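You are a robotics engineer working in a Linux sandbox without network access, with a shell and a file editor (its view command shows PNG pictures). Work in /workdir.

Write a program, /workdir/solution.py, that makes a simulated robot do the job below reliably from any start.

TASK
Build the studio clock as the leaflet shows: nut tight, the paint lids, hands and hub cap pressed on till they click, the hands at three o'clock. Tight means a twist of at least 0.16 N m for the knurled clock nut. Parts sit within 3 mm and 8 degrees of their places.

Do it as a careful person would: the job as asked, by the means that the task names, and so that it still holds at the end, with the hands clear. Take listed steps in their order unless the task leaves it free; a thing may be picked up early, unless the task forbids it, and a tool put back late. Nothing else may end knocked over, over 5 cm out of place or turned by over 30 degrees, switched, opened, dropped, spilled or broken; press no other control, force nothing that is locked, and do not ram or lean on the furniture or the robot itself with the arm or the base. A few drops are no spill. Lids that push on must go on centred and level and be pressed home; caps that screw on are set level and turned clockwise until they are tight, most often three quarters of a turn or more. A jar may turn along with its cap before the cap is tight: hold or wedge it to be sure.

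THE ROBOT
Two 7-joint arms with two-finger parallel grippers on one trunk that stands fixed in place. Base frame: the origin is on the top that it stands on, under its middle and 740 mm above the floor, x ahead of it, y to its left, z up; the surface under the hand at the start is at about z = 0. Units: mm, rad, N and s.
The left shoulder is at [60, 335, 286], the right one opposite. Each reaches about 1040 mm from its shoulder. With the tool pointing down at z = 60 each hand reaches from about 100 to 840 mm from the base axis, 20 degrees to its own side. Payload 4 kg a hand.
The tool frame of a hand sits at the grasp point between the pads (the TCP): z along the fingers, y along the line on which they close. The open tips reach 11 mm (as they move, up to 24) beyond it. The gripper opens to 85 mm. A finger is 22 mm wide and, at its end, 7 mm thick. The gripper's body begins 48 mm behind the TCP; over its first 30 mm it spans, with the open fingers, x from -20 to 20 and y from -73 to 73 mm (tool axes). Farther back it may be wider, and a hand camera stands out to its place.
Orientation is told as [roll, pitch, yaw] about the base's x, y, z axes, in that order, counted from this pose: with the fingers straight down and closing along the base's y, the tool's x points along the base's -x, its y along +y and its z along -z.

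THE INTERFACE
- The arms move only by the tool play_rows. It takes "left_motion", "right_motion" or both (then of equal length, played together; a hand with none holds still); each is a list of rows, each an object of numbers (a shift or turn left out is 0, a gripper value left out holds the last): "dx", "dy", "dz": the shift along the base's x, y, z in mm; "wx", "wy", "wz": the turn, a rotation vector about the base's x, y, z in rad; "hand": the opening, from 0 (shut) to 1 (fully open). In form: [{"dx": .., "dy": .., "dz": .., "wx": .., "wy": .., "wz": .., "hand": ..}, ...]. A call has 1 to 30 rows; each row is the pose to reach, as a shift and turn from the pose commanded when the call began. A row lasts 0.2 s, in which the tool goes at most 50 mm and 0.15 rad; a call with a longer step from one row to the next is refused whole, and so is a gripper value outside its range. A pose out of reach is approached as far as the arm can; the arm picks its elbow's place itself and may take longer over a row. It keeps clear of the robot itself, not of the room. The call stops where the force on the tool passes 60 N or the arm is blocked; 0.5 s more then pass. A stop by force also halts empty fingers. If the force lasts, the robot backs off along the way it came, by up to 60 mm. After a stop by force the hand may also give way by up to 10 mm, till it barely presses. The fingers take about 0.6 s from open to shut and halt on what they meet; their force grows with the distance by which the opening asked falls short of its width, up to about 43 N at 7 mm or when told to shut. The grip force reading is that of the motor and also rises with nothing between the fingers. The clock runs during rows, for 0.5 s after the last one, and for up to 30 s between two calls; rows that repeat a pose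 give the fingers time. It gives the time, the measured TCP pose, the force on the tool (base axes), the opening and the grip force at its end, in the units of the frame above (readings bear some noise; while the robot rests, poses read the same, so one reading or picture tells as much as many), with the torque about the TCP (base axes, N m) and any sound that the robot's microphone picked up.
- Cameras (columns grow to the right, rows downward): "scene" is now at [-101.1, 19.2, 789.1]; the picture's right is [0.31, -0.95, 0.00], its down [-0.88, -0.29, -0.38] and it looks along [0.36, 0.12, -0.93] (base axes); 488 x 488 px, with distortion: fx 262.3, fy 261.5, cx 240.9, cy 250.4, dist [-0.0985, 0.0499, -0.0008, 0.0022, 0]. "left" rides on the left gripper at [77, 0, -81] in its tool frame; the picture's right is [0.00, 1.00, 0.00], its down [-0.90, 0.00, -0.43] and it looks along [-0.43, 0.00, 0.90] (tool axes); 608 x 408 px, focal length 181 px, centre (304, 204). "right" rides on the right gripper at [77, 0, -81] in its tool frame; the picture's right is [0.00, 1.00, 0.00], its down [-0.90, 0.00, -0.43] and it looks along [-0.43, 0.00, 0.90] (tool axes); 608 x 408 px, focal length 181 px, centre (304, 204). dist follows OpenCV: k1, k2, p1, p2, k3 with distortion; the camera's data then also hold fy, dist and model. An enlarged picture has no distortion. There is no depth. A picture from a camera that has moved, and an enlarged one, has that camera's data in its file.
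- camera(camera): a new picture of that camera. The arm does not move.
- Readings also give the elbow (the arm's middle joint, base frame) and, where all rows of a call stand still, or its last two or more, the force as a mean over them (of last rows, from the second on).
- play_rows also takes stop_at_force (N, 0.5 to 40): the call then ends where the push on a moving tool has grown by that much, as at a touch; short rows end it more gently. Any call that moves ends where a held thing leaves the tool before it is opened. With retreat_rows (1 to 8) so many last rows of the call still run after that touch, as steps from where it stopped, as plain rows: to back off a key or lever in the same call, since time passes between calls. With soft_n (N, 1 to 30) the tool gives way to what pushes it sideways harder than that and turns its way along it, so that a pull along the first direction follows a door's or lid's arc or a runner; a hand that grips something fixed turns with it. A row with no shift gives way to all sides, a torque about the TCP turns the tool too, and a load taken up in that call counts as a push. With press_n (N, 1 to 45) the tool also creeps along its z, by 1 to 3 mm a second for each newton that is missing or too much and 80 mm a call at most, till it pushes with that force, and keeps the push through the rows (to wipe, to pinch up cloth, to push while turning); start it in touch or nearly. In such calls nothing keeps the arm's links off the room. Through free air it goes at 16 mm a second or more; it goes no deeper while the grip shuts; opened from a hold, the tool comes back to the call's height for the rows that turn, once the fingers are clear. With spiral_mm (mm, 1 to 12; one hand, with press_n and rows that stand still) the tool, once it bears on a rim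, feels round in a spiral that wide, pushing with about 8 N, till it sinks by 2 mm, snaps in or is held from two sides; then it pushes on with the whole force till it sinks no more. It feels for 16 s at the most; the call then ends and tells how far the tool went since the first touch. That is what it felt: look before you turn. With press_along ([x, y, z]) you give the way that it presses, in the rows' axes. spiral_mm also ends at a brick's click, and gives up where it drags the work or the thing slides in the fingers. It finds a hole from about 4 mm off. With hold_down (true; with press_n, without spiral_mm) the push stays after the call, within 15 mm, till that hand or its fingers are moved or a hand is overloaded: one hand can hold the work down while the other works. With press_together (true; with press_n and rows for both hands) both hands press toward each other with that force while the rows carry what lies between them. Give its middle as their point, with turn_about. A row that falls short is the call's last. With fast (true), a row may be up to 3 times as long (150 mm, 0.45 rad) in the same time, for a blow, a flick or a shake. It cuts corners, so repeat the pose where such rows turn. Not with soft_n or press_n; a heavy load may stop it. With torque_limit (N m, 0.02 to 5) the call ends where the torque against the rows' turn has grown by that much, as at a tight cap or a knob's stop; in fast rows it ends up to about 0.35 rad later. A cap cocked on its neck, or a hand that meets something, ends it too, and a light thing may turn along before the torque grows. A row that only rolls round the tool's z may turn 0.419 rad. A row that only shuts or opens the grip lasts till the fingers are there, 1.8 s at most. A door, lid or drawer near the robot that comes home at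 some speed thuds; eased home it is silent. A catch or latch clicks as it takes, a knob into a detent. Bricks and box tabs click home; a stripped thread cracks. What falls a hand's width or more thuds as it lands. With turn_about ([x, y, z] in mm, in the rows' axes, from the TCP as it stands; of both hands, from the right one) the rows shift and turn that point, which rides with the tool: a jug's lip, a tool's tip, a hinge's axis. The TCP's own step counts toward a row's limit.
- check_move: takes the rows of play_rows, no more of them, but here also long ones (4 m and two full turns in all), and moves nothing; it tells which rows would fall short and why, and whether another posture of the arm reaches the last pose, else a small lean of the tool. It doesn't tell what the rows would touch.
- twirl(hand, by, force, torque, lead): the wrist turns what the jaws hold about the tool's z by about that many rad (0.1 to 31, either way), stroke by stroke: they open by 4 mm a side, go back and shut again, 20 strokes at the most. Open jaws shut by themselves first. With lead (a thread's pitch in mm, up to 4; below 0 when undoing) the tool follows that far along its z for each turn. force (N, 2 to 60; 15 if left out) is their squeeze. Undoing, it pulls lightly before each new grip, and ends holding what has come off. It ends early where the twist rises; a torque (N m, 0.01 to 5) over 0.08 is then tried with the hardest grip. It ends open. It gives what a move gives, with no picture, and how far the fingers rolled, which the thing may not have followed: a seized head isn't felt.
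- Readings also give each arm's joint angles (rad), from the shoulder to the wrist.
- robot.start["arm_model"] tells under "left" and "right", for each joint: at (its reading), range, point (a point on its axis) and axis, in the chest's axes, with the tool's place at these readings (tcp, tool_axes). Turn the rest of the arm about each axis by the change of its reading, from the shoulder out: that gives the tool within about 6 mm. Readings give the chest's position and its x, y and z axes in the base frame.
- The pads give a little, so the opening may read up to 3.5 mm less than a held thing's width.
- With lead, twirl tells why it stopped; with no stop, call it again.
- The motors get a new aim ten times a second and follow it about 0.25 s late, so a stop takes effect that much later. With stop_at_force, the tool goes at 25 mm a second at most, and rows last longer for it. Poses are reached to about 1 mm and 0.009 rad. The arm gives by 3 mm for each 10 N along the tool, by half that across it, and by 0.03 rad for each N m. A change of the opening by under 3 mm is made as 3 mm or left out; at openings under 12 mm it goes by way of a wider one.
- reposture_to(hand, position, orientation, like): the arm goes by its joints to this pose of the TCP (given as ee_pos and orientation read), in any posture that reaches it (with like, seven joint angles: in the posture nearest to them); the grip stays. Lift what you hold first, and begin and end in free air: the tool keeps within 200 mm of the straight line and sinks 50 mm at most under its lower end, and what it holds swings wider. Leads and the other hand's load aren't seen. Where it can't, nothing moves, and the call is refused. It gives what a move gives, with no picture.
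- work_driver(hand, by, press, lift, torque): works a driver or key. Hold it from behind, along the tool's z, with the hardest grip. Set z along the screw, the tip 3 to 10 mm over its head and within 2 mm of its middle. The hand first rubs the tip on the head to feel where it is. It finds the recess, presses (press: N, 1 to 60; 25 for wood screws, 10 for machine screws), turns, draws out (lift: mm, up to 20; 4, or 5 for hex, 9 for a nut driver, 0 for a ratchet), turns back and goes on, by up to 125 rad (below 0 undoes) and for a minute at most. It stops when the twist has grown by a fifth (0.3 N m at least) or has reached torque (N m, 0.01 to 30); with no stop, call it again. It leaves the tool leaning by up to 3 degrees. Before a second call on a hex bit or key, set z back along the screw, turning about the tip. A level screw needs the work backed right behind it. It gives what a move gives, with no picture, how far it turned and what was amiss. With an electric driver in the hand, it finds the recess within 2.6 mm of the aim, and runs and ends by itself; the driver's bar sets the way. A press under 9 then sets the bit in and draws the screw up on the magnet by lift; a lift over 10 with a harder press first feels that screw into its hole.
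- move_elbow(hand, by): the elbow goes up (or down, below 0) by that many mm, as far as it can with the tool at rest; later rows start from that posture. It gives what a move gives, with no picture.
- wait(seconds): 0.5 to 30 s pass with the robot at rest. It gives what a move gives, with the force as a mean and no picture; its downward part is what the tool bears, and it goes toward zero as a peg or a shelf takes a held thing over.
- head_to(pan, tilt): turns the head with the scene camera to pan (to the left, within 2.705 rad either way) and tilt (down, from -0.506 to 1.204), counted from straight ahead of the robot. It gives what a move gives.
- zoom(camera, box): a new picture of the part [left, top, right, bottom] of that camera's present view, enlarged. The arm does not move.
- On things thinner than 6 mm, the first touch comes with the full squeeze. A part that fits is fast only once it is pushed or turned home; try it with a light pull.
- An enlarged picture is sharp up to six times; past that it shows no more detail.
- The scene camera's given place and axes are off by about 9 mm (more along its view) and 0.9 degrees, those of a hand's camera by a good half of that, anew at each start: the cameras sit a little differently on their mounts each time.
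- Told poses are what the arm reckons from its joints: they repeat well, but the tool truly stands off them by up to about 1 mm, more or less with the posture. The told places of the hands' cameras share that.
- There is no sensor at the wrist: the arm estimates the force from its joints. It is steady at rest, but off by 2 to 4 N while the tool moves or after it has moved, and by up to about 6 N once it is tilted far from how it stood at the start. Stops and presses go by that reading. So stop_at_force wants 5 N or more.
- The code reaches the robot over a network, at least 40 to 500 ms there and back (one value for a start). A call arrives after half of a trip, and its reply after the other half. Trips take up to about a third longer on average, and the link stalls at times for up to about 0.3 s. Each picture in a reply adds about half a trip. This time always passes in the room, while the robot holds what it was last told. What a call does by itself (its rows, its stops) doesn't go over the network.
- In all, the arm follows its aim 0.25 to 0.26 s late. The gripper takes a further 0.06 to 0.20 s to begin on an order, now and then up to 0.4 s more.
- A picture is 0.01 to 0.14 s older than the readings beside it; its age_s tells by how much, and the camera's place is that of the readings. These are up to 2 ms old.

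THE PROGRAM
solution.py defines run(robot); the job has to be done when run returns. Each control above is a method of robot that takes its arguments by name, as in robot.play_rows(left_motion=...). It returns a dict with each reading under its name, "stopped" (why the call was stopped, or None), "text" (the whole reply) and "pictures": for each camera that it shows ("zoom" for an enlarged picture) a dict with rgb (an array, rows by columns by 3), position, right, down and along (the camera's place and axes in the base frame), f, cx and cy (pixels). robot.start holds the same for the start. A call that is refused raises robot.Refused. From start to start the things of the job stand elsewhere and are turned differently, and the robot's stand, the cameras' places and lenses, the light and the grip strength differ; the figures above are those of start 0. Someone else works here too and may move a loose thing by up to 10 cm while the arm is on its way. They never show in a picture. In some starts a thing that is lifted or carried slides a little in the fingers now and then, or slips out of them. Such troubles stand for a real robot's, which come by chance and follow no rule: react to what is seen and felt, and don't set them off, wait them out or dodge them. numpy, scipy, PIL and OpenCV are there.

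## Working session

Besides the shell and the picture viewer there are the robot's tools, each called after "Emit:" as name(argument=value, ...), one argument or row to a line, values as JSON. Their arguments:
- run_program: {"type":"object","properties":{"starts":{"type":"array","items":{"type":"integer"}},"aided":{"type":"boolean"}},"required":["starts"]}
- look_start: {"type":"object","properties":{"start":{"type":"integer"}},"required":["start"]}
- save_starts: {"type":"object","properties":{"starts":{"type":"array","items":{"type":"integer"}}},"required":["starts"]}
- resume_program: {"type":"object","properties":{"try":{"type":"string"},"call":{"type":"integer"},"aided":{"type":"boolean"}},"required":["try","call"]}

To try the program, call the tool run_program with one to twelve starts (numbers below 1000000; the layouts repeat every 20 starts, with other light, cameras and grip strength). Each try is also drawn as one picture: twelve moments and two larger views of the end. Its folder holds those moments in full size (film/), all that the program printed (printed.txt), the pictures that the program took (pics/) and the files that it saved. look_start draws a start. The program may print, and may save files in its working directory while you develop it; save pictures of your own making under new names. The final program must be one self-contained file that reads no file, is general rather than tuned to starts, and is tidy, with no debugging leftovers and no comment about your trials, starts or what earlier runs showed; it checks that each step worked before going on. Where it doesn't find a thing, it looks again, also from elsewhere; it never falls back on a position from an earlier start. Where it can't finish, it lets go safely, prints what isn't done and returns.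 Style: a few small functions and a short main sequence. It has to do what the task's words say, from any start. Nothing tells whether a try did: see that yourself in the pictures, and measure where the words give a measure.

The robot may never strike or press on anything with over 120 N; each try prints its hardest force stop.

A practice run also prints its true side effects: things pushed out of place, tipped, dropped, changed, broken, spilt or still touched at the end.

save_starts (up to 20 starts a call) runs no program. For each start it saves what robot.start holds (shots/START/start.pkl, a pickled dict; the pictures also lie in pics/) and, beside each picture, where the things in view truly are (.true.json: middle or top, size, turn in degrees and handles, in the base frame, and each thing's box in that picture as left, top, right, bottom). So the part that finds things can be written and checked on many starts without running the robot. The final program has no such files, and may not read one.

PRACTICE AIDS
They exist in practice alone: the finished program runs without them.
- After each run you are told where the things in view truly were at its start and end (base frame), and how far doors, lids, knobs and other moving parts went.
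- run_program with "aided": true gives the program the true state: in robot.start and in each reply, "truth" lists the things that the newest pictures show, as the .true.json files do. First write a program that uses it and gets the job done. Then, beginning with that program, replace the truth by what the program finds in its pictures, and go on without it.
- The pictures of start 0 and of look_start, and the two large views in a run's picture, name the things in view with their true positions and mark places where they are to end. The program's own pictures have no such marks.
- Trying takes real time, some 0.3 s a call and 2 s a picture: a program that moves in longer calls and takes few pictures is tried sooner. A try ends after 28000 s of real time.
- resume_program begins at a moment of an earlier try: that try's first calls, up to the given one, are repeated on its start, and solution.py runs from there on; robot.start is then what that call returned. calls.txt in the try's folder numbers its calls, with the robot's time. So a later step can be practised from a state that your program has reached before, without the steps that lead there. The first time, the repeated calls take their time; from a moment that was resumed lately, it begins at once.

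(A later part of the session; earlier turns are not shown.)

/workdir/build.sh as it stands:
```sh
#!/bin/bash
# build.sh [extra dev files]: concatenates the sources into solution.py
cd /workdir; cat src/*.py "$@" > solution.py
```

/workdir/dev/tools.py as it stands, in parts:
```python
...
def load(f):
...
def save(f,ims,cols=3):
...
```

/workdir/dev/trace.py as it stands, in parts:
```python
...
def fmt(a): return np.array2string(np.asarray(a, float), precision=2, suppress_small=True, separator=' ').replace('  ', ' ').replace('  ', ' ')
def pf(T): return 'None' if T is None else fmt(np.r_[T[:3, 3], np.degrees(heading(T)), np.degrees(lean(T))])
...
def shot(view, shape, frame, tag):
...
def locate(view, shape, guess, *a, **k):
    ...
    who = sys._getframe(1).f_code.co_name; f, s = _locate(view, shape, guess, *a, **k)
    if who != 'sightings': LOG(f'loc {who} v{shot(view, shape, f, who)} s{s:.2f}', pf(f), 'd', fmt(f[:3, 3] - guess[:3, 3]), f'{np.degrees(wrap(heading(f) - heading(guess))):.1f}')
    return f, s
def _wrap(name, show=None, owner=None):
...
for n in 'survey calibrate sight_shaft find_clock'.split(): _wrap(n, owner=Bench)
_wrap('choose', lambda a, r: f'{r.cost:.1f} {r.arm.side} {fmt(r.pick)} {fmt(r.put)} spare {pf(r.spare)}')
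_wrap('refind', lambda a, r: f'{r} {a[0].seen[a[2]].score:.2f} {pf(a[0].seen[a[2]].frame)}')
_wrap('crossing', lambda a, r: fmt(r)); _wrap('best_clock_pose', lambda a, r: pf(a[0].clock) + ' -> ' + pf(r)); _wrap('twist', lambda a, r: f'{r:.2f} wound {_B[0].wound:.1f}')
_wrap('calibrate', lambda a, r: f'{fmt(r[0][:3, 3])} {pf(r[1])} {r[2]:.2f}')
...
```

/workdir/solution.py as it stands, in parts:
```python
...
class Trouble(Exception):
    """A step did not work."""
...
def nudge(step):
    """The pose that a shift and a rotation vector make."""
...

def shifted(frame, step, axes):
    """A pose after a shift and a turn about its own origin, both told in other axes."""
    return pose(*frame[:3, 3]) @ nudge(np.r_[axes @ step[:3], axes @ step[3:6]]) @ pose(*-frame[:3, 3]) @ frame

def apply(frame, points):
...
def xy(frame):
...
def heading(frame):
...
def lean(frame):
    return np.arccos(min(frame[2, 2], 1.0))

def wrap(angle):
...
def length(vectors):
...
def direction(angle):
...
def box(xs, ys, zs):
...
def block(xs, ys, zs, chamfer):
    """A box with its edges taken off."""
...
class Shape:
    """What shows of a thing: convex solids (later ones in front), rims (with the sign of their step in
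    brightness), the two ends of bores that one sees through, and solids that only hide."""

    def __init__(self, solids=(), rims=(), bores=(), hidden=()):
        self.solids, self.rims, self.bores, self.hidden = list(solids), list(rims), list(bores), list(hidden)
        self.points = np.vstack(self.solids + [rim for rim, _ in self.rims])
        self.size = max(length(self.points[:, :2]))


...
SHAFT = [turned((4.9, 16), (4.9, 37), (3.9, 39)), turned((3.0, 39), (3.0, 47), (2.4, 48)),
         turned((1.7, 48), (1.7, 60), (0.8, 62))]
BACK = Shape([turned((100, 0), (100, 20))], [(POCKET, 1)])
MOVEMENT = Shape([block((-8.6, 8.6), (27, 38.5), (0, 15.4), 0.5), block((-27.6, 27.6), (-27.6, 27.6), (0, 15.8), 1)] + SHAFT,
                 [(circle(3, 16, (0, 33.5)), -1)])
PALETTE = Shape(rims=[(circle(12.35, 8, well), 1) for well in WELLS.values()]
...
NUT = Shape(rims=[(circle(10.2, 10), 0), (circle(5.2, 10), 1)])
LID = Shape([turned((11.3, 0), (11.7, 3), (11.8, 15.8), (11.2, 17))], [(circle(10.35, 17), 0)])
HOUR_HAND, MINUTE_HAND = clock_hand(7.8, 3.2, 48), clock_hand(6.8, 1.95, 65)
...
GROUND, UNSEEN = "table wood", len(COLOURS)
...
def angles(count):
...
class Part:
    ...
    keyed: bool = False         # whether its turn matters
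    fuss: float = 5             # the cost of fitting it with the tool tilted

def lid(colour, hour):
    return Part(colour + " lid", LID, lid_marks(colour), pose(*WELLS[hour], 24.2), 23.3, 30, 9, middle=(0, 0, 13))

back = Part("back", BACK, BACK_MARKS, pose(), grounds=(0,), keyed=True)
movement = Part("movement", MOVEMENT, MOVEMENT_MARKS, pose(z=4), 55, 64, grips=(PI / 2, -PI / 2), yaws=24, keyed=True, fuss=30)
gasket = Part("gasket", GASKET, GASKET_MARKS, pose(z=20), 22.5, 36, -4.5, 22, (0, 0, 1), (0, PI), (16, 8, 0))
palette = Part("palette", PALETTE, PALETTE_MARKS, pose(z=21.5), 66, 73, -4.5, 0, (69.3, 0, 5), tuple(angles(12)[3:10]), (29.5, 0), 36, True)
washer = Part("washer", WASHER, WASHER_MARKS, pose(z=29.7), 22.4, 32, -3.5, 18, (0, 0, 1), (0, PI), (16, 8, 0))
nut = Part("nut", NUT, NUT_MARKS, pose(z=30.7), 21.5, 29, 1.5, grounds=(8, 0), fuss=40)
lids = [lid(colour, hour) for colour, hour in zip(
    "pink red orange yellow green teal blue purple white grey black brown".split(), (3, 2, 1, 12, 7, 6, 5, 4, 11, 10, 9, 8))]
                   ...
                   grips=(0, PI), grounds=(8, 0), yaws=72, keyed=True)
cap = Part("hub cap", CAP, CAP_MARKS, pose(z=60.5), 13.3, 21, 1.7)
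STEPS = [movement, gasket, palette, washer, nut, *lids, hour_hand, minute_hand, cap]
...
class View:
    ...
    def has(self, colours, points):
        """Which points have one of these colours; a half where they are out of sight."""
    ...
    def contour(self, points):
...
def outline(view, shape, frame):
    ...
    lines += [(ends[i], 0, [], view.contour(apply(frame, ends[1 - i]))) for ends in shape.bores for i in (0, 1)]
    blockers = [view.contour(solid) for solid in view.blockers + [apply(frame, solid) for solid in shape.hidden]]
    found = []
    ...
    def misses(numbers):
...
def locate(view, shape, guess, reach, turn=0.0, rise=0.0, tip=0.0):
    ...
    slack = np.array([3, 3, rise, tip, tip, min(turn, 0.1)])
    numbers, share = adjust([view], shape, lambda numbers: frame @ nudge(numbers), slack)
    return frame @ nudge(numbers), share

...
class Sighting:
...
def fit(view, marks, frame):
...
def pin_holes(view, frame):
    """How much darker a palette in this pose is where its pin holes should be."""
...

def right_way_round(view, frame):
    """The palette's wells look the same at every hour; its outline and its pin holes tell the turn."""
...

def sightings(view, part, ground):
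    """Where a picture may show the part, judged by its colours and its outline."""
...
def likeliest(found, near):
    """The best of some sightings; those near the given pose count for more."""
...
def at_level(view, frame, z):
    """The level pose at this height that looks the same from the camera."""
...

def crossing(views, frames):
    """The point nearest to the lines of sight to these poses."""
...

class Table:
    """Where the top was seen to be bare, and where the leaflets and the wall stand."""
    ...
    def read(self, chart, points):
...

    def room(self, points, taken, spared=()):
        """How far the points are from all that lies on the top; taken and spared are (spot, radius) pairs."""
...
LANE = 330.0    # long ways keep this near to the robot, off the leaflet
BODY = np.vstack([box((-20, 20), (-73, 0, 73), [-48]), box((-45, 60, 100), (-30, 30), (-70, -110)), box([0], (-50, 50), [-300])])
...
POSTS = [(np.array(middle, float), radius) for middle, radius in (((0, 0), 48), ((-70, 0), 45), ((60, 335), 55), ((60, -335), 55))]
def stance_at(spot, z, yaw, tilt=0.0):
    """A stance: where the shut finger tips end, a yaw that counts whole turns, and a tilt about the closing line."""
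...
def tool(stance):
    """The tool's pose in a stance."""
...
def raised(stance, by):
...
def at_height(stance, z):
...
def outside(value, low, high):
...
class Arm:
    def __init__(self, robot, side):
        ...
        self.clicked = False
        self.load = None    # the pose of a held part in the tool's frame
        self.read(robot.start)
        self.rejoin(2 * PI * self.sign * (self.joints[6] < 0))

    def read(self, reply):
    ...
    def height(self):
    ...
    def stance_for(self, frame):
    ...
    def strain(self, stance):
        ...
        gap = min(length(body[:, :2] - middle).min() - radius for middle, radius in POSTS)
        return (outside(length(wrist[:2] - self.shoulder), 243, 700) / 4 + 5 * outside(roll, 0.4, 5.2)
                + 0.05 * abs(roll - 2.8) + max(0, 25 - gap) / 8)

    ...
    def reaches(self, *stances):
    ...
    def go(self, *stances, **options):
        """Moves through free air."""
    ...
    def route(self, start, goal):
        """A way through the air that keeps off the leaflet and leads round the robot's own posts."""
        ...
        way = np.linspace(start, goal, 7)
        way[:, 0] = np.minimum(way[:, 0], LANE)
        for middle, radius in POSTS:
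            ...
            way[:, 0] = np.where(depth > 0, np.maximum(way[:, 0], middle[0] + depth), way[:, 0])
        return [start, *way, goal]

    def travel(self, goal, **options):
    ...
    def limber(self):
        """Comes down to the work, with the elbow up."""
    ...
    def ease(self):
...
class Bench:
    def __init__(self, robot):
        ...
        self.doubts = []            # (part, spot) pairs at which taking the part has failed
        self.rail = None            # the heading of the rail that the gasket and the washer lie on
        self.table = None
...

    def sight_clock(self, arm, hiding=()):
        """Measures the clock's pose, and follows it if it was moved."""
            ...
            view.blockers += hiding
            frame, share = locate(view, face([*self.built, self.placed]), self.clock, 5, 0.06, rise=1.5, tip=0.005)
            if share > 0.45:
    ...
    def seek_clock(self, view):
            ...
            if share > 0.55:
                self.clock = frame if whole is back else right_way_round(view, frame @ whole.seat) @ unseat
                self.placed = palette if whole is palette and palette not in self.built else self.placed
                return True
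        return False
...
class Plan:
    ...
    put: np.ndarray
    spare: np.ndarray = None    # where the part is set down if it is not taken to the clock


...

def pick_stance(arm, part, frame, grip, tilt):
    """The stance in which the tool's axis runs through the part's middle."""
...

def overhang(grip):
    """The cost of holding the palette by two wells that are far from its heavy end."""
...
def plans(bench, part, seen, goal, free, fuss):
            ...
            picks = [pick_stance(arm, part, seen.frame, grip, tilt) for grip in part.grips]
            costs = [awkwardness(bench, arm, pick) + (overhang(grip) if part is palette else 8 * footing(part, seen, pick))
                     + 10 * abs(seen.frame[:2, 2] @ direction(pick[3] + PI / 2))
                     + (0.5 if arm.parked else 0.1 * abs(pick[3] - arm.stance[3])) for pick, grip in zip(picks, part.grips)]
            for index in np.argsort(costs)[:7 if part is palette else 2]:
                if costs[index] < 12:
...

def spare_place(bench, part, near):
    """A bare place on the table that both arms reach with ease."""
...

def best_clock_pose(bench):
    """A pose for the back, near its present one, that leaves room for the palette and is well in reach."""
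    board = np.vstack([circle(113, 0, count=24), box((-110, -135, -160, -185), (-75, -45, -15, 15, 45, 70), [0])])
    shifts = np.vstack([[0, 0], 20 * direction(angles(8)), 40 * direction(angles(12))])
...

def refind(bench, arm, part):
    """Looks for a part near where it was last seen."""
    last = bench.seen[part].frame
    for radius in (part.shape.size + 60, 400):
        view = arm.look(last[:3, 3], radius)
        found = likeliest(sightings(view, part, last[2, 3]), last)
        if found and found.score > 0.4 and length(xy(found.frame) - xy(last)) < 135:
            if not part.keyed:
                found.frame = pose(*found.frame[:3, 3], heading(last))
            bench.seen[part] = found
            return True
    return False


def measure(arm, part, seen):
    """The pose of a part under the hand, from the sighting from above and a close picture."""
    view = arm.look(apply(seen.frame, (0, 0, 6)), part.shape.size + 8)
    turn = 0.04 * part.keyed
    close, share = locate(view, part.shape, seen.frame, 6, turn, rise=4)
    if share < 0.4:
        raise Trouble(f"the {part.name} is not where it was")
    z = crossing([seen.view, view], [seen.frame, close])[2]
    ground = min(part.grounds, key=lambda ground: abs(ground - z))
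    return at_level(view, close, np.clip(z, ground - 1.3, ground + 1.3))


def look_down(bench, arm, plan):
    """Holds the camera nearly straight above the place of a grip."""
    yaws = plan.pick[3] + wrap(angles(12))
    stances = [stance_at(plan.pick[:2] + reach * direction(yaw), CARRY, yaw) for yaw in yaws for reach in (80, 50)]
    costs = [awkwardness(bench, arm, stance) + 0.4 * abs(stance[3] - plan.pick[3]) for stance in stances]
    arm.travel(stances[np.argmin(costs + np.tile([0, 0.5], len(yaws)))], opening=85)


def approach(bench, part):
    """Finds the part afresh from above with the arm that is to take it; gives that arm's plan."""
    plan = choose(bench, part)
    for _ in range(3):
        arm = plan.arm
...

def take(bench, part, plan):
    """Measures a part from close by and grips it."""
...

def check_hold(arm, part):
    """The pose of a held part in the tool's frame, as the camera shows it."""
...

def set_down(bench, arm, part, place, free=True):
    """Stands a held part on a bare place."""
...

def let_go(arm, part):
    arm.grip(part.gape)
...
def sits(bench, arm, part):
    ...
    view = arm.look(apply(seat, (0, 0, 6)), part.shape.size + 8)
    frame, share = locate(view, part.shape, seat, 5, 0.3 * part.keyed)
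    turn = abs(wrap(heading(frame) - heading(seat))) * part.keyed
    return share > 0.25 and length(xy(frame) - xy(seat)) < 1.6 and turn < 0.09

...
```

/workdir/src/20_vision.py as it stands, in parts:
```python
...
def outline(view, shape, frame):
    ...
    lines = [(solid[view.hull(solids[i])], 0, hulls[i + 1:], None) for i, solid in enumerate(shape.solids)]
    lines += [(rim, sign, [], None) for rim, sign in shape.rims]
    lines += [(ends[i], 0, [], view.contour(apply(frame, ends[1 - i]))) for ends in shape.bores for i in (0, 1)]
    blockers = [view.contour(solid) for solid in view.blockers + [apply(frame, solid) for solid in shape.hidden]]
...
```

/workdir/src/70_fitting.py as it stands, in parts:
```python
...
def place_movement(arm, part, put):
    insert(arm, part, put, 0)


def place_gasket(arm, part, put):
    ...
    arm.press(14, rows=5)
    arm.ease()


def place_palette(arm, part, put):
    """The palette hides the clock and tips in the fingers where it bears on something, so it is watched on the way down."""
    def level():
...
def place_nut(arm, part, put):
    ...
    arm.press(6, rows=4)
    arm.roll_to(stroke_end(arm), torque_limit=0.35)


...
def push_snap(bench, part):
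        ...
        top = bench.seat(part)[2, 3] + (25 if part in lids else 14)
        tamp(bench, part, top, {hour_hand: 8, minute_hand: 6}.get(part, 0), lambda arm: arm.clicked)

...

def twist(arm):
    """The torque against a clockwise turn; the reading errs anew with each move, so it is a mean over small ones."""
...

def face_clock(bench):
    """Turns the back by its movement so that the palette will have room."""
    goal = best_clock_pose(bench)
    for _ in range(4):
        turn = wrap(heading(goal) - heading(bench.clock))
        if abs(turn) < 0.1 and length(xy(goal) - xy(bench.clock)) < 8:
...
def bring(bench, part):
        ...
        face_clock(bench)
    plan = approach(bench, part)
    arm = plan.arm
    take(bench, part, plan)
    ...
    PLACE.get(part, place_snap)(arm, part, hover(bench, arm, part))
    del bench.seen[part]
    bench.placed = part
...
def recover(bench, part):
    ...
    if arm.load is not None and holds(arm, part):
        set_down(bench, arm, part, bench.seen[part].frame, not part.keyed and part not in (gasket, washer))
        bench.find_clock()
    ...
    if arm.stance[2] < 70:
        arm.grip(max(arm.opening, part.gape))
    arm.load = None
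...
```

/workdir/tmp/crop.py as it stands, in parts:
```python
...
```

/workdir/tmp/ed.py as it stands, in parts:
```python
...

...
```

View /workdir/tmp/m.png

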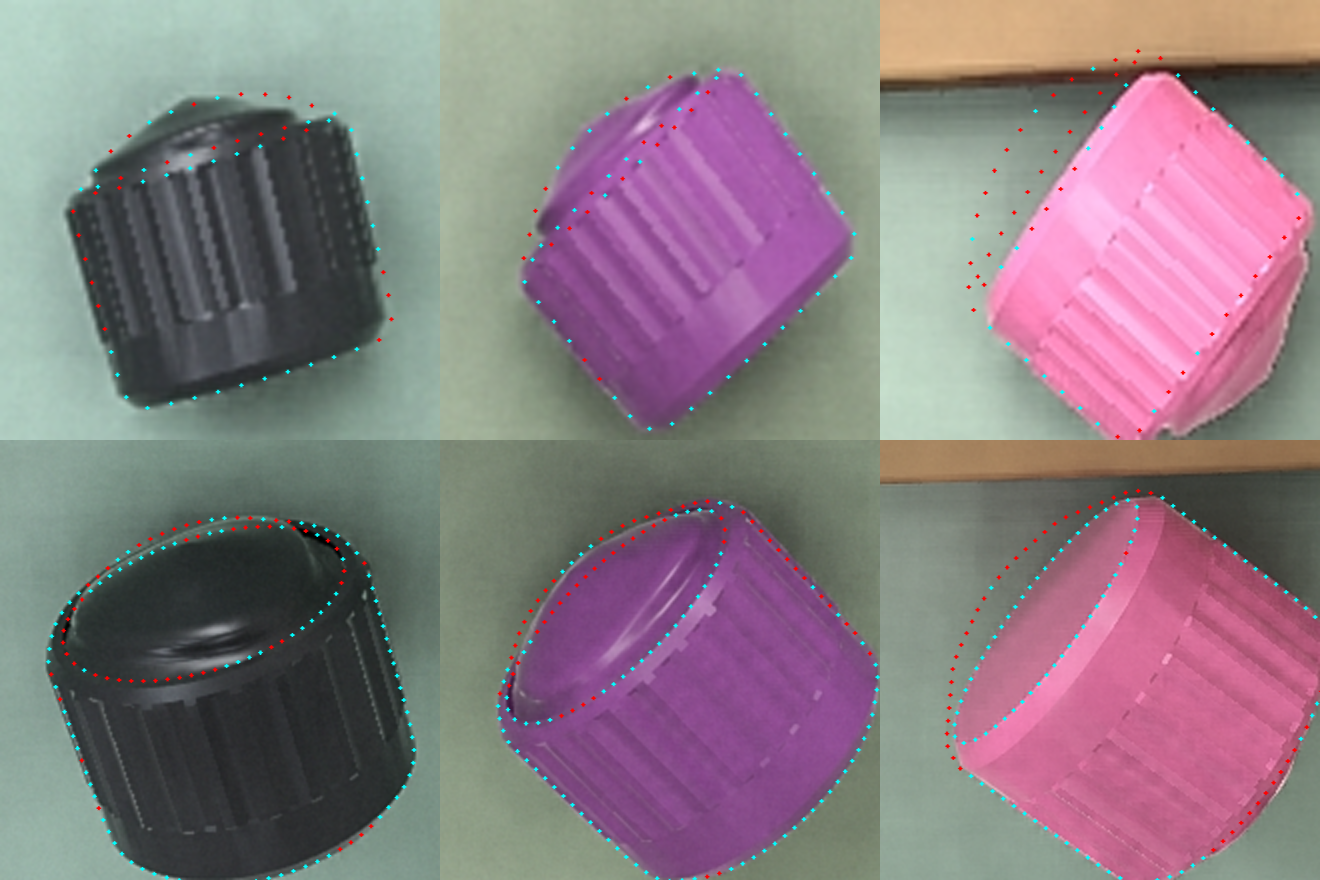

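```bash
cd /workdir && python3 - <<'E'
import sys; sys.path.insert(0,'/workdir/tmp')
from ed import *
sub('20','''    lines += [(rim, sign, [], None) for rim, sign in shape.rims]
''','''    elevation = (view.camera[:3, 3] - frame[:3, 3]) @ frame[:3, 2]
    lines += [(rim, sign, [], None) for rim, sign in shape.rims if elevation > rim[0, 2] + 25]
''')
E
./build.sh; cat > tmp/l2.py <<'E'
from l1 import *
import scipy.optimize as so
F=[];VV=[]
def mk(p): return Shape([turned((p[0],15),(p[0],p[1]),(p[2],p[3])),turned((p[4],0),(p[5],p[6]),(p[7],6),(p[7],p[8]),(p[9],p[10]))],[(circle(10.35,p[10]),0)])
p=np.array([8.9,18,1.5,21.6,10.4,11.5,1.2,11.8,15.8,11.2,17.])
for (run,a,b,side,q),h in zip(CASES,(1.83,2.8,-.7)):
    V=[view(run,a,1),view(run,b,1)]; VV.append(V)
    g=search(V[0],mk(p),pose(*q,11.8,h)@pose(pitch=PI/2)@pose(z=-9),5,0.26); F.append(g)
def fitall(p,reach=(5,3,2.5)):
    S_=[]
    for i,V in enumerate(VV):
        n,s=adjust(V,mk(p),lambda n:shifted(F[i],n,np.eye(3)),np.array([3,3,3,.1,.1,.1]),reach); S_.append((s,shifted(F[i],n,np.eye(3))))
    return S_
R=fitall(p,(8,5,3,2.5)); F=[r[1] for r in R]; best=np.mean([r[0] for r in R]); print(best)
for it in range(2):
  for k in range(len(p)):
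    for d in (.4,-.4) if it==0 else (.2,-.2):
        q=p.copy(); q[k]+=d; R=fitall(q,(3,2.5)); s=np.mean([r[0] for r in R])
        if s>best+.004: best,p,F=s,q,[r[1] for r in R]; break
  print(best,p)
ims=[np.vstack([draw(V[0],mk(p),f,55),draw(V[1],mk(p),f)]) for V,f in zip(VV,F)]
for f in F: print(f[:3,3],f[:3,2])
PIL.Image.fromarray(np.hstack(ims)).resize((990,660)).save('m.png')
E
cd tmp; export OMP_NUM_THREADS=1; time python3 l2.py
```

```text
0.633505239315348
0.650573038073038 [ 8.9 17.6  1.5 21.2 10.4 11.5  1.2 11.8 15.8 10.8 17. ]
0.658779488939036 [ 9.1 17.8  1.5 21.2 10.4 11.5  1.2 11.8 15.8 10.8 17. ]
[ 356.2  -295.11   11.17] [-0.26  0.97 -0.02]
[ 302.46 -248.13   11.28] [-0.94  0.35  0.03]
[264.44 -62.01  13.4 ] [ 0.77 -0.64 -0.01]
real	0m3.887s
user	0m3.820s
sys	0m0.068s
```

View /workdir/tmp/m.png

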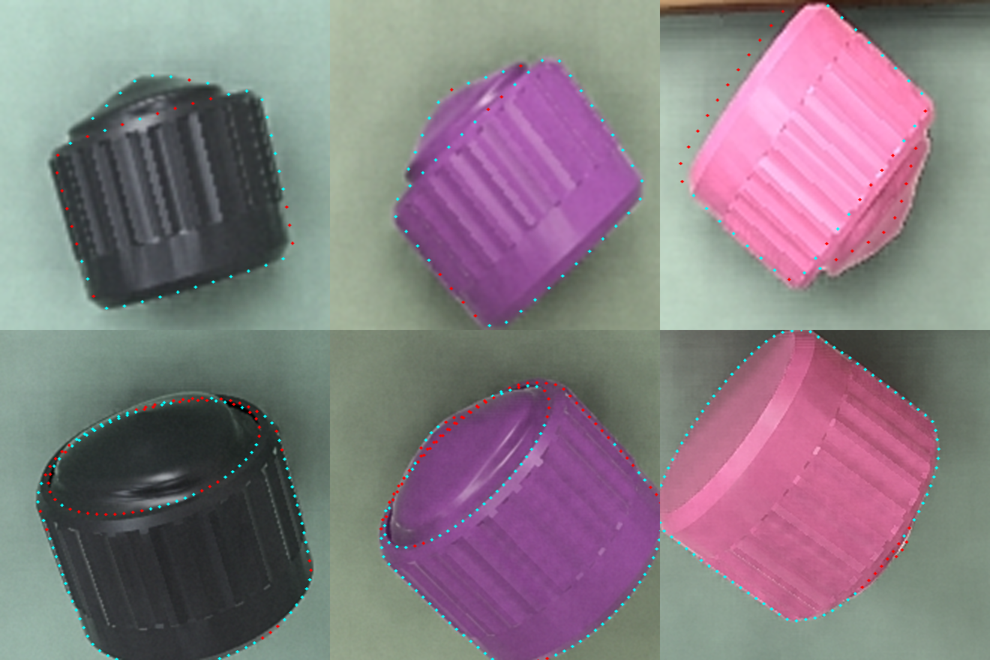

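```bash
cd /workdir && for r in 43 46 48; do for p in nut "hub cap" ; do grep -A1 "take $p" runs/047_start$r/log.txt | grep "loc measure" | head -1 | awk -v r=$r '{print "runs/047_start" r "/" $3 ".jpg"}'; done; done > tmp/fl; cat tmp/crop.py | head -3; python3 tmp/crop.py tmp/m.png 6 110 1.1 $(cat tmp/fl); for p in movement gasket palette washer nut lid hand cap; do echo $p $(grep -h -A1 "take .*$p" runs/047*/log.txt | grep "loc measure" | grep -o " s[01]\.[0-9]*" | sort | head -24 | tail -$([ $p = lid ] && echo 8 || echo 24) | tr -d 's\n'); done
```

```text
import sys,cv2,numpy as np
out,cols,half,sc=sys.argv[1],int(sys.argv[2]),int(sys.argv[3]),float(sys.argv[4])
ims=[]
movement 0.08 0.84 0.84 0.85 0.86 0.86 0.88 0.88 0.89 0.89 0.90 0.90 0.90 0.90 0.90 0.90 0.95
gasket 0.57 0.58 0.59 0.62 0.62 0.63 0.65 0.69 0.69 0.72 0.73 0.74 0.78
palette 0.99 0.99 1.00 1.00 1.00 1.00 1.00 1.00 1.00 1.00 1.00
washer 0.72 0.73 0.74 0.76 0.77 0.78 0.78 0.78 0.79 0.79 0.81
nut 0.84 0.87 0.87 0.87 0.91 0.91 0.92 0.94 0.95 0.95 0.96 0.98 0.98 0.99 1.00 1.00 1.00
lid 0.33 0.34 0.36 0.46 0.47 0.48 0.49 0.49
hand 0.74 0.76 0.78 0.82 0.84 0.84 0.85 0.87 0.87 0.87 0.91 0.94
cap 0.70 0.78 0.78 0.85 0.86[ WARN:0@0.007] global loadsave.cpp:275 findDecoder imread_('runs/047_start43/v52.jpg'): can't open/read file: check file path/integrity
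Traceback (most recent call last):
  File "/workdir/tmp/crop.py", line 5, in <module>
    im=cv2.imread(f); h,w=im.shape[:2]; im=im[max(h//2-half,0):h//2+half,w//2-half:w//2+half]
                          ^^^^^^^^
AttributeError: 'NoneType' object has no attribute 'shape'
```

View /workdir/tmp/m.png

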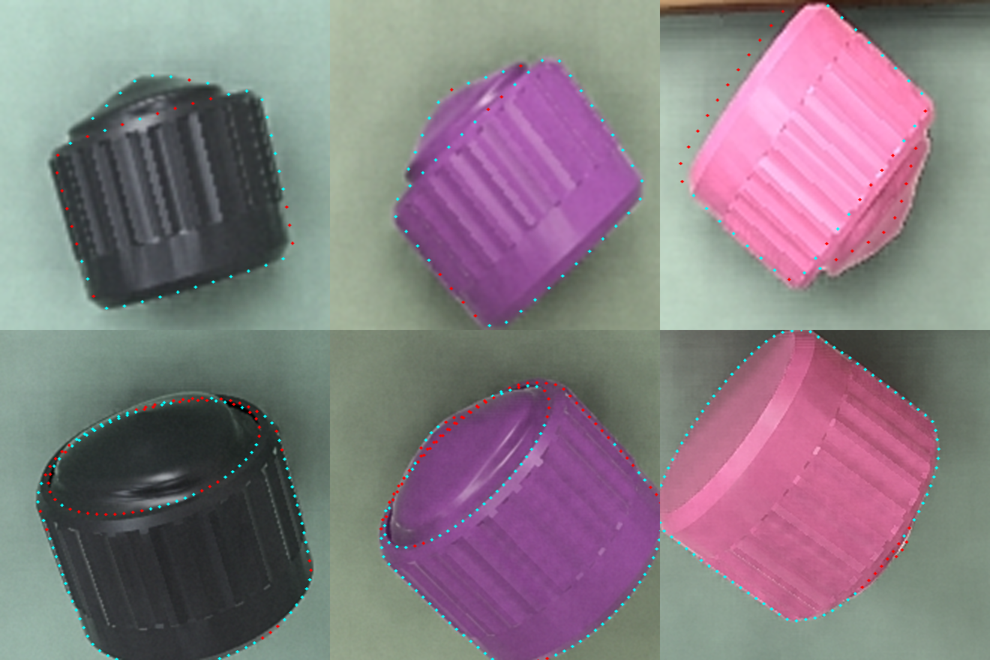

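```bash
cd /workdir && python3 tmp/crop.py tmp/m.png 6 100 1.1 $(sed -E 's#/v([0-9]{2})\.jpg#/v0\1.jpg#' tmp/fl)
```

```text
(no output)
```

View /workdir/tmp/m.png

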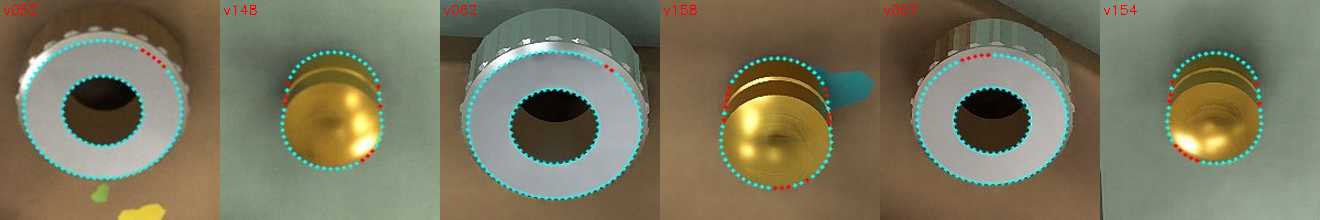

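```bash
cd /workdir && cp -r src tmp/src_047 && python3 - <<'E'
import sys; sys.path.insert(0,'/workdir/tmp')
from ed import *
# geometry / shapes
sub('10','''def shifted(frame, step, axes):
    """A pose after a shift and a turn about its own origin, both told in other axes."""
''','''def shifted(frame, step, axes=np.eye(3)):
    """A pose after a shift and a turn about its own origin, both told in the given axes."""
    step = np.asarray(step, float)
''')
sub('10','return np.arccos(min(frame[2, 2], 1.0))','return np.arccos(np.clip(frame[2, 2], -1, 1))')
sub('10','''    brightness), the two ends of bores that one sees through, and solids that only hide."""

    def __init__(self, solids=(), rims=(), bores=(), hidden=()):
        self.solids, self.rims, self.bores, self.hidden = list(solids), list(rims), list(bores), list(hidden)
        self.points = np.vstack(self.solids + [rim for rim, _ in self.rims])
        self.size = max(length(self.points[:, :2]))
''','''    brightness) and the two ends of bores that one sees through."""

    def __init__(self, solids=(), rims=(), bores=()):
        self.solids, self.rims, self.bores = list(solids), list(rims), list(bores)
        self.points = np.vstack(self.solids + [rim for rim, _ in self.rims])
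        self.bulk = np.vstack([self.points, self.points * (1, 1, 0)])
        self.size = max(length(self.points[:, :2]))
        self.centre = np.array([0, 0, self.points[:, 2].max() / 2])

    def resting(self, frame, spot, ground):
        """The pose, turned as this one, in which the centre is above a spot and the lowest point on the ground."""
        return pose(*spot - apply(frame, self.centre)[:2], ground - self.foot(frame)) @ frame

    def foot(self, frame):
        return apply(frame, self.bulk)[:, 2].min()
''')
sub('15','LID = Shape([turned((11.3, 0), (11.7, 3), (11.8, 15.8), (11.2, 17))], [(circle(10.35, 17), 0)])',
 'LID = Shape([turned((9.1, 15), (9.1, 17.8), (1.5, 21.2)), turned((10.4, 0), (11.5, 1.2), (11.8, 6), (11.8, 15.8), (11, 17))],\n            [(circle(10.35, 17), 0)])')
sub('15','''MOVEMENT = Shape([block((-8.6, 8.6), (27, 38.5), (0, 15.4), 0.5), block((-27.6, 27.6), (-27.6, 27.6), (0, 15.8), 1)] + SHAFT,
                 [(circle(3, 16, (0, 33.5)), -1)])''','''SUNK_MOVEMENT = Shape(SHAFT, [(circle(3, 16, (0, 33.5)), -1)])
MOVEMENT = Shape([block((-8.6, 8.6), (27, 38.5), (0, 15.4), 0.5), block((-27.6, 27.6), (-27.6, 27.6), (0, 15.8), 1), *SHAFT],
                 SUNK_MOVEMENT.rims)''')
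sub('20','[view.contour(solid) for solid in view.blockers + [apply(frame, solid) for solid in shape.hidden]]','[view.contour(solid) for solid in view.blockers]')
sub('20','''    numbers, share = adjust([view], shape, lambda numbers: frame @ nudge(numbers), slack)
    return frame @ nudge(numbers), share''','''    numbers, share = adjust([view], shape, lambda numbers: shifted(frame, numbers), slack)
    return shifted(frame, numbers), share''')
# kit
sub('18','''    fuss: float = 5 ''','''    leans: tuple = ()           # the angles from upright at which it may also come to rest
    fuss: float = 5 ''')
sub('18','23.3, 30, 9, middle=(0, 0, 13))','23.3, 30, 9, middle=(0, 0, 13),\n                leans=(0.35, PI / 2, 2.75, PI))')
sub('18','grips=(PI / 2, -PI / 2), yaws=24, keyed=True, fuss=30)','grips=(PI / 2, -PI / 2), yaws=24, keyed=True,\n                leans=(0.15,), fuss=30)')
sub('18','grounds=(8, 0), fuss=40)','grounds=(8, 0), leans=(0.25, 0.55), fuss=40)')
sub('18','13.3, 21, 1.7)','13.3, 21, 1.7, leans=(0.5, PI / 2, 2.5))')
# finding
between('25','def right_way_round','def sightings','''def right_way_round(view, frame, before=None):
    """The palette's wells look the same at every hour; its outline tells the turn, with its pin holes or its turn before."""
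    def score(trial):
        hint = pin_holes(view, trial) if before is None else 0.15 * (abs(wrap(heading(trial) - before)) < PI / 12)
        return fit(view, palette.marks, trial) + hint

    return max((frame @ pose(yaw=yaw) for yaw in angles(12)), key=score)


''')
between('25','def crossing','class Table','''def crossing(views, points):
    """The point nearest to the lines of sight to these points."""
    rays = [point - view.camera[:3, 3] for view, point in zip(views, points)]
    across = [np.eye(3) - np.outer(ray, ray) / (ray @ ray) for ray in rays]
    return np.linalg.solve(sum(across), sum(matrix @ point for matrix, point in zip(across, points)))


def stray(z, grounds):
    """How unlikely it is that a thing's lowest point is at this height."""
    return 0.06 * max(min(abs(z + 0.7 - ground) for ground in grounds) - 1.5, 0)


def tumbled(views, part, upright, grounds):
    """The leaning or lying pose that best fits a picture from above and a close one, and its score."""
    shape, found = part.shape, []
    ground = min(grounds, key=lambda ground: abs(ground - upright[2, 3]))
    for angle, toward in itertools.product(part.leans, angles(8)):
        guess = shape.resting(shifted(upright, [0, 0, 0, *angle * direction(toward), 0]), xy(upright), ground)
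        above, share_above = locate(views[0], shape, guess, 6, 0.1 if part.keyed else 0.4, tip=0.05)
        close, share = locate(views[1], shape, above, 7, 0.1, rise=4, tip=0.15)
        centres = [apply(frame, shape.centre) for frame in (above, close)]
        frame = pose(*crossing(views, centres) - centres[1]) @ close
        found.append((frame, (share_above + share) / 2 - stray(shape.foot(frame), grounds)))
    return max(found, key=lambda pair: pair[1])


''')
# arm
sub('30','''        return (outside(length(wrist[:2] - self.shoulder), 243, 700) / 4 + 5 * outside(roll, 0.4, 5.2)
                + 0.05 * abs(roll - 2.8) + max(0, 25 - gap) / 8)''','''        return (outside(length(wrist[:2] - self.shoulder), 243, 700) / 4 + 5 * outside(roll, 0.4, 5.2) + 0.05 * abs(roll - 2.8)
                + 5 * outside(stance[4] * np.cos(roll), -0.6, 0.6) + max(0, 25 - gap) / 8 + max(0, 30 - body[:, 2].min()) / 5)''')
between('30','        way[:, 0] = np.minimum','        return [start, *way','''        way[:, 0], way[:, 4] = np.minimum(way[:, 0], LANE), np.clip(way[:, 4], -0.45, 0.45)
        wrists = 331 * np.sin(way[:, 4:]) * direction(way[:, 3])
        discs = [(np.tile(middle, (len(way), 1)), radius + 140) for middle, radius in POSTS] + [(self.shoulder - wrists, 255)]
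        for middles, radius in discs:
            depth = np.sqrt(np.maximum(radius ** 2 - (way[:, 1] - middles[:, 1]) ** 2, 0))
            way[:, 0] = np.where(depth > 0, np.maximum(way[:, 0], middles[:, 0] + depth), way[:, 0])
''')
sub('30','''        self.load = None    # the pose of a held part in the tool's frame
''','''        self.load = None    # the pose of a held part in the tool's frame
        self.source = None  # the stance in which it was taken
''')
# bench
sub('40','''        self.rail = None ''','''        self.misses = []            # stances in which a grip has failed
        self.rail = None ''')
between('40','    def room(self','    def sight_clock','''    def covered(self):
        """Discs, as (spot, radius) pairs, that the clock takes up."""
        discs = ((0, 112), (-105, 85)) if palette in self.built else ((0, 104),)
        return [(xy(self.clock @ pose(x)), radius) for x, radius in discs]

    def grounds(self, part, frame):
        """The heights at which a part may lie there."""
        if part is not palette and any(length(xy(frame) - spot) < radius - 16 for spot, radius in self.covered()):
            return (29 if palette in self.built else 20,)
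        return part.grounds

    def room(self, points, spared=None):
        """How far these points are from all that lies on the table, or from all but what is spared."""
        taken = [(xy(seen.frame), min(part.shape.size, 40)) for part, seen in self.seen.items()]
        return self.table.room(points, taken if spared else taken + self.covered(), spared or [])

''')
sub('40','def sight_clock(self, arm, hiding=()):','def sight_clock(self, arm, hiding=(), turn=0.06):')
sub('40','self.clock, 5, 0.06, rise','self.clock, 5, turn, rise')
sub('40','''                self.clock = frame if whole is back else right_way_round(view, frame @ whole.seat) @ unseat
                self.placed = palette if whole is palette and palette not in self.built else self.placed
''','''                if whole is palette:
                    frame = right_way_round(view, frame @ whole.seat, heading(self.clock)) @ unseat
                    self.placed = self.placed if palette in self.built else palette
                self.clock = frame
''')
sub('25','def room(self, points, taken, spared=()):','def room(self, points, taken, spared):')
# planning
sub('50','''    spare: np.ndarray = None    # where the part is set down if it is not taken to the clock
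''','''    final: bool = True      # false if the part is only taken to a spare place
''')
between('50','def pick_stance','def overhang','''def stance_through(arm, point, z, yaw, tilt):
    """The stance at this height in which the tool's axis runs through a point."""
    spot = point[:2] - direction(yaw) * np.tan(tilt) * (point[2] - z - 11 * abs(np.sin(tilt)))
    return arm.stance_for(tool(stance_at(spot, z, yaw, tilt)))


def pick_stance(arm, part, frame, grip, tilt):
    """The stance for gripping an upright part."""
    ground = frame[2, 3]
    z = ground + (part.tip if ground > 12 or part is movement else max(part.tip, 0.4))
    return stance_through(arm, apply(frame @ pose(yaw=grip), part.middle), z, heading(frame) + grip, tilt)


def footing(part, seen, stance):
    """The share of the ground under the open fingers that something else takes up."""
    reach = part.gape / 2 + np.array([3, 8, 13, 18])
    points = apply(pose(*stance[:2], seen.frame[2, 3] + 4, stance[3]), box((-13, -7, 0, 7, 13), np.r_[reach, -reach], [0]))
    clear = GROUND + " brown" if stance[2] > 8.5 else "table"
    return 1 - seen.view.has(clear, points).mean()


def pick_cost(bench, arm, part, seen, pick):
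    failures = sum(np.all(np.abs(pick - miss) < (4, 4, 4, 0.3, 0.05)) for miss in bench.misses)
    return (awkwardness(bench, arm, pick) + 8 * footing(part, seen, pick) * (part is not palette) + failures
            + (0.5 if arm.parked else 0.1 * abs(pick[3] - arm.stance[3])))


''')
between('50','            costs = [awkwardness(bench, arm, pick) + (overhang','            for index in np','''            costs = [pick_cost(bench, arm, part, seen, pick) + overhang(grip) * (part is palette)
                     for pick, grip in zip(picks, part.grips)]
''')
between('50','def spare_place','def best_clock_pose','''def spare_place(bench, near, room):
    """A place on the table with this much room around it that both arms reach with ease."""
    spots = box(np.arange(130, 460, 15), np.arange(-300, 301, 15), [0])
    costs = 3 * outside(bench.room(spots), room, np.inf) + length(spots[:, :2] - xy(near)) / 10
    for arm in bench.arms:
        costs += outside(length(spots[:, :2] - arm.shoulder), 270, 660)
    return pose(*spots[costs.argmin()])


def relays(bench, part):
    """Ways to take a part to a spare place, with the cost of fitting it from there."""
    if part in (gasket, washer, palette):
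        return []
    seen = bench.seen[part]
    spare = spare_place(bench, seen.frame, part.shape.size + 35)
    stops = [Sighting(1, spare @ pose(yaw=yaw), seen.view) for yaw in angles(4 if part.keyed else 1)]
    onward = [plan.cost for stop in stops for plan in plans(bench, part, stop, bench.seat(part), not part.keyed, part.fuss)]
    return [replace(plan, cost=plan.cost + min(onward, default=99) + 1, final=False)
            for plan in plans(bench, part, seen, spare, True, 1)]


def first_in_reach(bench, options):
    for plan in sorted(options, key=lambda plan: plan.cost)[:16]:
        arm = bench.use(plan.arm)
        arm.limber()
        if arm.reaches(*arm.route(arm.stance, plan.pick), plan.pick, *arm.route(plan.pick, plan.put), plan.put):
            return plan
    return None


def choose(bench, part):
    """The best plan that an arm can carry out, by way of a spare place if that is easier."""
    direct = plans(bench, part, bench.seen[part], bench.seat(part), not part.keyed, part.fuss)
    easy = [plan for plan in direct if plan.cost < 2.5][:6]
    plan = first_in_reach(bench, easy) or first_in_reach(bench, direct[len(easy):][:10] + relays(bench, part))
    if plan is None:
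        raise Trouble(f"no arm reaches the {part.name}")
    return plan


def tipped_picks(bench, part, frame):
    """Ways to grip a part that leans or lies, as (cost, arm, stance, turn about the closing line that would right it)."""
    axis, found = frame[:3, 2], []
    yaws = heading(frame) + np.array(part.grips) if part.keyed else np.arctan2(axis[1], axis[0]) + angles(4)
    for arm, yaw, tilt, aside in itertools.product(bench.arms, yaws, np.linspace(-1, 1, 11), (0, 5, -5)):
        point = apply(frame, part.middle) + aside * np.r_[direction(yaw), 0]
        pick = stance_through(arm, point, max(part.shape.foot(frame), 0) + 0.6, yaw, tilt)
        across = abs(axis[:2] @ direction(yaw + PI / 2)) < 0.7
        turn = np.clip(np.arctan2(axis[:2] @ direction(yaw), axis[2]), -1.4, 1.4) * across
        steep = 0.5 * abs(tilt) + 5 * outside(tilt - turn, -0.55, 1.0)
        cost = pick_cost(bench, arm, part, bench.seen[part], pick) + steep + 1.5 * (lean(frame) - abs(turn)) + abs(aside) / 10
        found.append((cost, arm, pick, turn))
    return sorted(found, key=lambda option: option[0])


def choose_righting(bench, part, frame):
    """The best plan for taking a part that leans or lies to a spare place, turning it toward upright on the way."""
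    spare, options = spare_place(bench, frame, 85), []
    for cost, arm, pick, turn in tipped_picks(bench, part, frame)[:12]:
        hold, puts = np.linalg.inv(tool(pick)) @ frame, []
        for yaw in angles(12):
            goal = part.shape.resting(tool(stance_at((0, 0), 0, yaw, pick[4] - turn)) @ hold, xy(spare), 0)
            put = arm.stance_for(goal @ np.linalg.inv(hold))
            body = apply(tool(put), BODY)
            cramped = outside(bench.room(body), 15, np.inf) @ (body[:, 2] < 55) / 30
            puts.append(Plan(cost + awkwardness(bench, arm, put) + cramped + 0.1 * abs(put[3] - pick[3]), arm, pick, put, False))
        options += sorted(puts, key=lambda plan: plan.cost)[:3]
    plan = first_in_reach(bench, options)
    if plan is None:
        raise Trouble(f"no arm can stand the {part.name} up")
    return plan


''')
sub('50','''    board = np.vstack([circle(113, 0, count=24), box((-110, -135, -160, -185), (-75, -45, -15, 15, 45, 70), [0])])''',
 '''    board = np.vstack([circle(113, 0, count=24), box((-110, -135, -160, -185), (-75, -45, -15, 15, 45, 70, 90), [0])])''')
# handling
between('60','def refind','def look_down','''def refind(bench, arm, part):
    """Looks for a part near where it was last seen."""
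    last = bench.seen[part].frame
    for radius in (part.shape.size + 60, 400):
        view = arm.look(last[:3, 3], radius)
        found = likeliest(sightings(view, part, last[2, 3]), last)
        if found and found.score > 0.4 and length(xy(found.frame) - xy(last)) < 135:
            grounds = bench.grounds(part, found.frame)
            if min(abs(found.frame[2, 3] - ground) for ground in grounds) > 10:
                found.frame = at_level(view, found.frame, grounds[0])
            if not part.keyed:
                found.frame = pose(*found.frame[:3, 3], heading(last))
            bench.seen[part] = found
            return True
    return False


def measure(bench, arm, part):
    """The pose of a part under the hand, from the sighting from above and a close picture."""
    seen = bench.seen[part]
    views = [seen.view, arm.look(apply(seen.frame, (0, 0, 6)), part.shape.size + 8)]
    close, share = locate(views[1], part.shape, seen.frame, 6, 0.04 * part.keyed, rise=4)
    z, grounds = crossing(views, [seen.frame[:3, 3], close[:3, 3]])[2], bench.grounds(part, seen.frame)
    score = share - stray(z, grounds)
    if score < 0.6 and part.leans:
        frame, better = tumbled(views, part, seen.frame, grounds)
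        if better > max(score + 0.1, 0.45) and lean(frame) > 0.1:
            return frame
    if share < 0.4:
        raise Trouble(f"the {part.name} is not where it was")
    ground = min(grounds, key=lambda ground: abs(ground - z))
    return at_level(views[1], close, np.clip(z, ground - 1.3, ground + 1.3))


''')
sub('60','''    plan = choose(bench, part)
    for _ in range(3):''','''    plan = choose(bench, part)
    for _ in range(4):''')
between('60','def take(','def check_hold','''def take(bench, part):
    """Measures a part from close by and grips it; gives the plan for carrying it."""
    plan = approach(bench, part)
    arm, opening = plan.arm, part.gape + (0 if part is palette else 5)
    arm.travel(raised(plan.pick, 45 if part is movement else 32), opening=opening)
    frame = measure(bench, arm, part)
    if lean(frame) > 0.1:
        plan = choose_righting(bench, part, frame)
        arm, pick = plan.arm, plan.pick
        arm.travel(raised(pick, 32), opening=opening)
    else:
        grip = min(part.grips, key=lambda grip: abs(wrap(heading(frame) + grip - plan.pick[3])))
        pick = pick_stance(arm, part, frame, grip, plan.pick[4])
        arm.go(at_height(pick, arm.stance[2]))
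    bench.misses.append(pick)
    if arm.lower(pick) > (1.5 if plan.final else 3):
        raise Trouble(f"the fingers found no room beside the {part.name}")
    arm.grip(part.squeeze)
    if not holds(arm, part):
        raise Trouble(f"the {part.name} is not between the fingers")
    bench.misses.pop()
    arm.load, arm.source = np.linalg.inv(arm.now) @ frame, pick
    arm.load[1, 3] -= apply(arm.load, part.shape.centre)[1]
    return plan


def holds(arm, part):
    return abs(arm.opening - part.width) < 3.5


''')
between('60','def set_down','def let_go','''def set_down(bench, arm, part, put):
    """Stands a held part on the ground below a stance."""
    put = at_height(put, max(put[2], -1))
    arm.travel(raised(put, 15))
    arm.lower(put, 7)
    frame = arm.now @ arm.load
    spot = apply(frame, part.shape.centre)
    ground = min(bench.grounds(part, frame), key=lambda ground: abs(ground - part.shape.foot(frame)))
    bench.seen[part].frame = pose(*spot[:2], ground, heading(frame))
    let_go(arm, part)


''')
sub('60','''    frame, share = locate(view, part.shape, seat, 5, 0.3 * part.keyed)
''','''    frame, share = locate(view, SUNK_MOVEMENT if part is movement else part.shape, seat, 5, 0.3 * part.keyed)
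''')
sub('60','< 1.6 and turn < 0.09','< (2.4 if part is movement else 1.6) and turn < 0.09')
# fitting
s=open('src/70_fitting.py').read()
import re
s=re.sub(r'def (place_\w+)\(arm, part, put\)',r'def \1(bench, arm, part, put)',s); open('src/70_fitting.py','w').write(s)
sub('70','    insert(arm, part, put, 0)\n','    arm.lower(insert(arm, part, put, 7), 6)\n')
sub('70','''    arm.roll_to(stroke_end(arm), torque_limit=0.35)
''','''    bench.wound = 0.0
    wind(bench, arm, PI)
''')
sub('70','''    arm.ease()
    arm.go(above)
    arm.grip(40)
''','''    arm.ease()
    arm.grip(opening + 12)
    arm.go(above)
    arm.grip(40)
''')
sub('70','{hour_hand: 8, minute_hand: 6}','{hour_hand: 9.5, minute_hand: 8}')
between('70','def twist(','def face_clock','''def wind(bench, arm, angle):
    """Turns the gripped nut clockwise by this angle, or as far as the wrist goes."""
    before = arm.stance[3]
    arm.roll_to(max(before - angle, min(stroke_end(arm), before)), dwell=2, torque_limit=0.55)
    bench.wound += before - arm.stance[3]


def wind_home(bench, arm):
    """Turns the nut in small steps to the end of the stroke; tells whether it is tight.

    The torque's reading is rough, but it takes more than the tight twist to turn the whole clock on the table."""
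    twists, followed = [], 0
    bench.sight_clock(arm, turn=0.25)
    while followed < 2 and arm.stance[3] > stroke_end(arm) + 0.05:
        step, before = 0.07 if arm.twist > 0.15 or followed else 0.2, heading(bench.clock)
        wind(bench, arm, step)
        bench.sight_clock(arm, turn=step)
        followed = followed + 1 if wrap(before - heading(bench.clock)) > 0.4 * step else 0
        twists.append(arm.twist)
        if len(twists) >= 4 and min(twists[-4:]) > 0.4:
            return True
    if followed == 2 and np.mean(twists[-3:]) < 0.18:
        arm.roll_to(arm.stance[3] - 0.15, dwell=3, press_n=5)
    return followed == 2


def tighten(bench, part):
    """Turns the nut down, stroke by stroke; it begins to bear after about six turns."""
    arm = come_over(bench, part, part.gape)
    middle = arm.stance[:2]
    for _ in range(12):
        arm.roll_to(stroke_end(arm) + 1.5 * PI)
        if arm.lower(stance_at(middle, 34, arm.stance[3])) > 2:
            raise Trouble("the fingers found no room beside the nut")
        arm.grip(0)
        if not holds(arm, part):
            raise Trouble("the nut is not between the fingers")
        if bench.wound < 32:
            wind(bench, arm, 32 - bench.wound)
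        if wind_home(bench, arm):
            let_go(arm, part)
            bench.find_clock()
            return come_over(bench, part, part.gape)
        arm.grip(part.gape)
    raise Trouble("the nut does not tighten")


''')
between('70','    plan = approach(bench, part)\n    arm = plan.arm','    del bench.seen','''    plan = take(bench, part)
    arm = plan.arm
    if not plan.final:
        set_down(bench, arm, part, raised(plan.put, -1))
        return
    PLACE.get(part, place_snap)(bench, arm, part, hover(bench, arm, part))
''')
sub('70','set_down(bench, arm, part, bench.seen[part].frame, not part.keyed and part not in (gasket, washer))','set_down(bench, arm, part, arm.source)')
sub('70','''    for _ in range(4):
        if bench.placed''','''    for _ in range(6):
        if bench.placed''')
sub('70','arm.grip(max(arm.opening, part.gape))','arm.grip(max(arm.opening + 4, part.gape) if arm.opening < 60 else arm.opening)')
sub('/workdir/dev/trace.py'," spare {pf(r.spare)}')"," final {r.final}')\n_wrap('choose_righting', lambda a, r: f'{r.cost:.1f} {r.arm.side} {fmt(r.pick)} {fmt(r.put)}'); _wrap('tumbled', lambda a, r: f'v{shot(a[0][1], a[1].shape, r[0], \"tumbled\")} v{shot(a[0][0], a[1].shape, r[0], \"tumbled\")} {r[1]:.2f} {fmt(r[0][:3, 3])} axis {fmt(r[0][:3, 2])}')")
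sub('/workdir/dev/trace.py',"_wrap('twist', lambda a, r: f'{r:.2f} wound {_B[0].wound:.1f}')","_wrap('wind', lambda a, r: f'{a[2]:.2f} twist {a[1].twist:.2f} wound {_B[0].wound:.1f}')")
sub('/workdir/dev/trace.py',"if who != 'sightings':","if who not in ('sightings', 'tumbled'):")
E
./build.sh; python3 -m pyflakes solution.py 2>&1 | head; cat > tmp/l3.py <<'E'
from l1 import *
import time
for run,a,b,side,q in CASES:
    V=[view(run,a,1),view(run,b,1)]; t=time.time()
    f,s=tumbled(V,lids[0],pose(*q),(0,8)); print(round(s,2),f[:3,3],f[:3,2],round(time.time()-t,1))
    g=shifted(f,[0,0,0,0,0,PI]); p=replace(lids[0]); 
    import solution; old=solution.angles; k=np.arctan2(f[1,2],f[0,2])-PI/2
    solution.angles=lambda n:[k]; f2,s2=tumbled(V,replace(lids[0],leans=(PI/2,)),pose(*q),(0,8)); solution.angles=old; print('  opposite',round(s2,2),f2[:3,2])
E
cd tmp; OMP_NUM_THREADS=1 python3 l3.py
```

```text
python3.13: No module named pyflakes
0.72 [ 356.02 -295.17   10.98] [-0.26  0.97 -0.02] 3.3
  opposite 0.67 [ 0.31 -0.95  0.09]
0.77 [ 302.57 -248.43   10.37] [-0.93  0.35  0.03] 3.2
  opposite 0.66 [ 0.94 -0.33 -0.05]
0.82 [264.89 -62.75  11.81] [ 0.77 -0.63  0.01] 3.2
  opposite 0.74 [-0.77  0.64 -0.01]
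```

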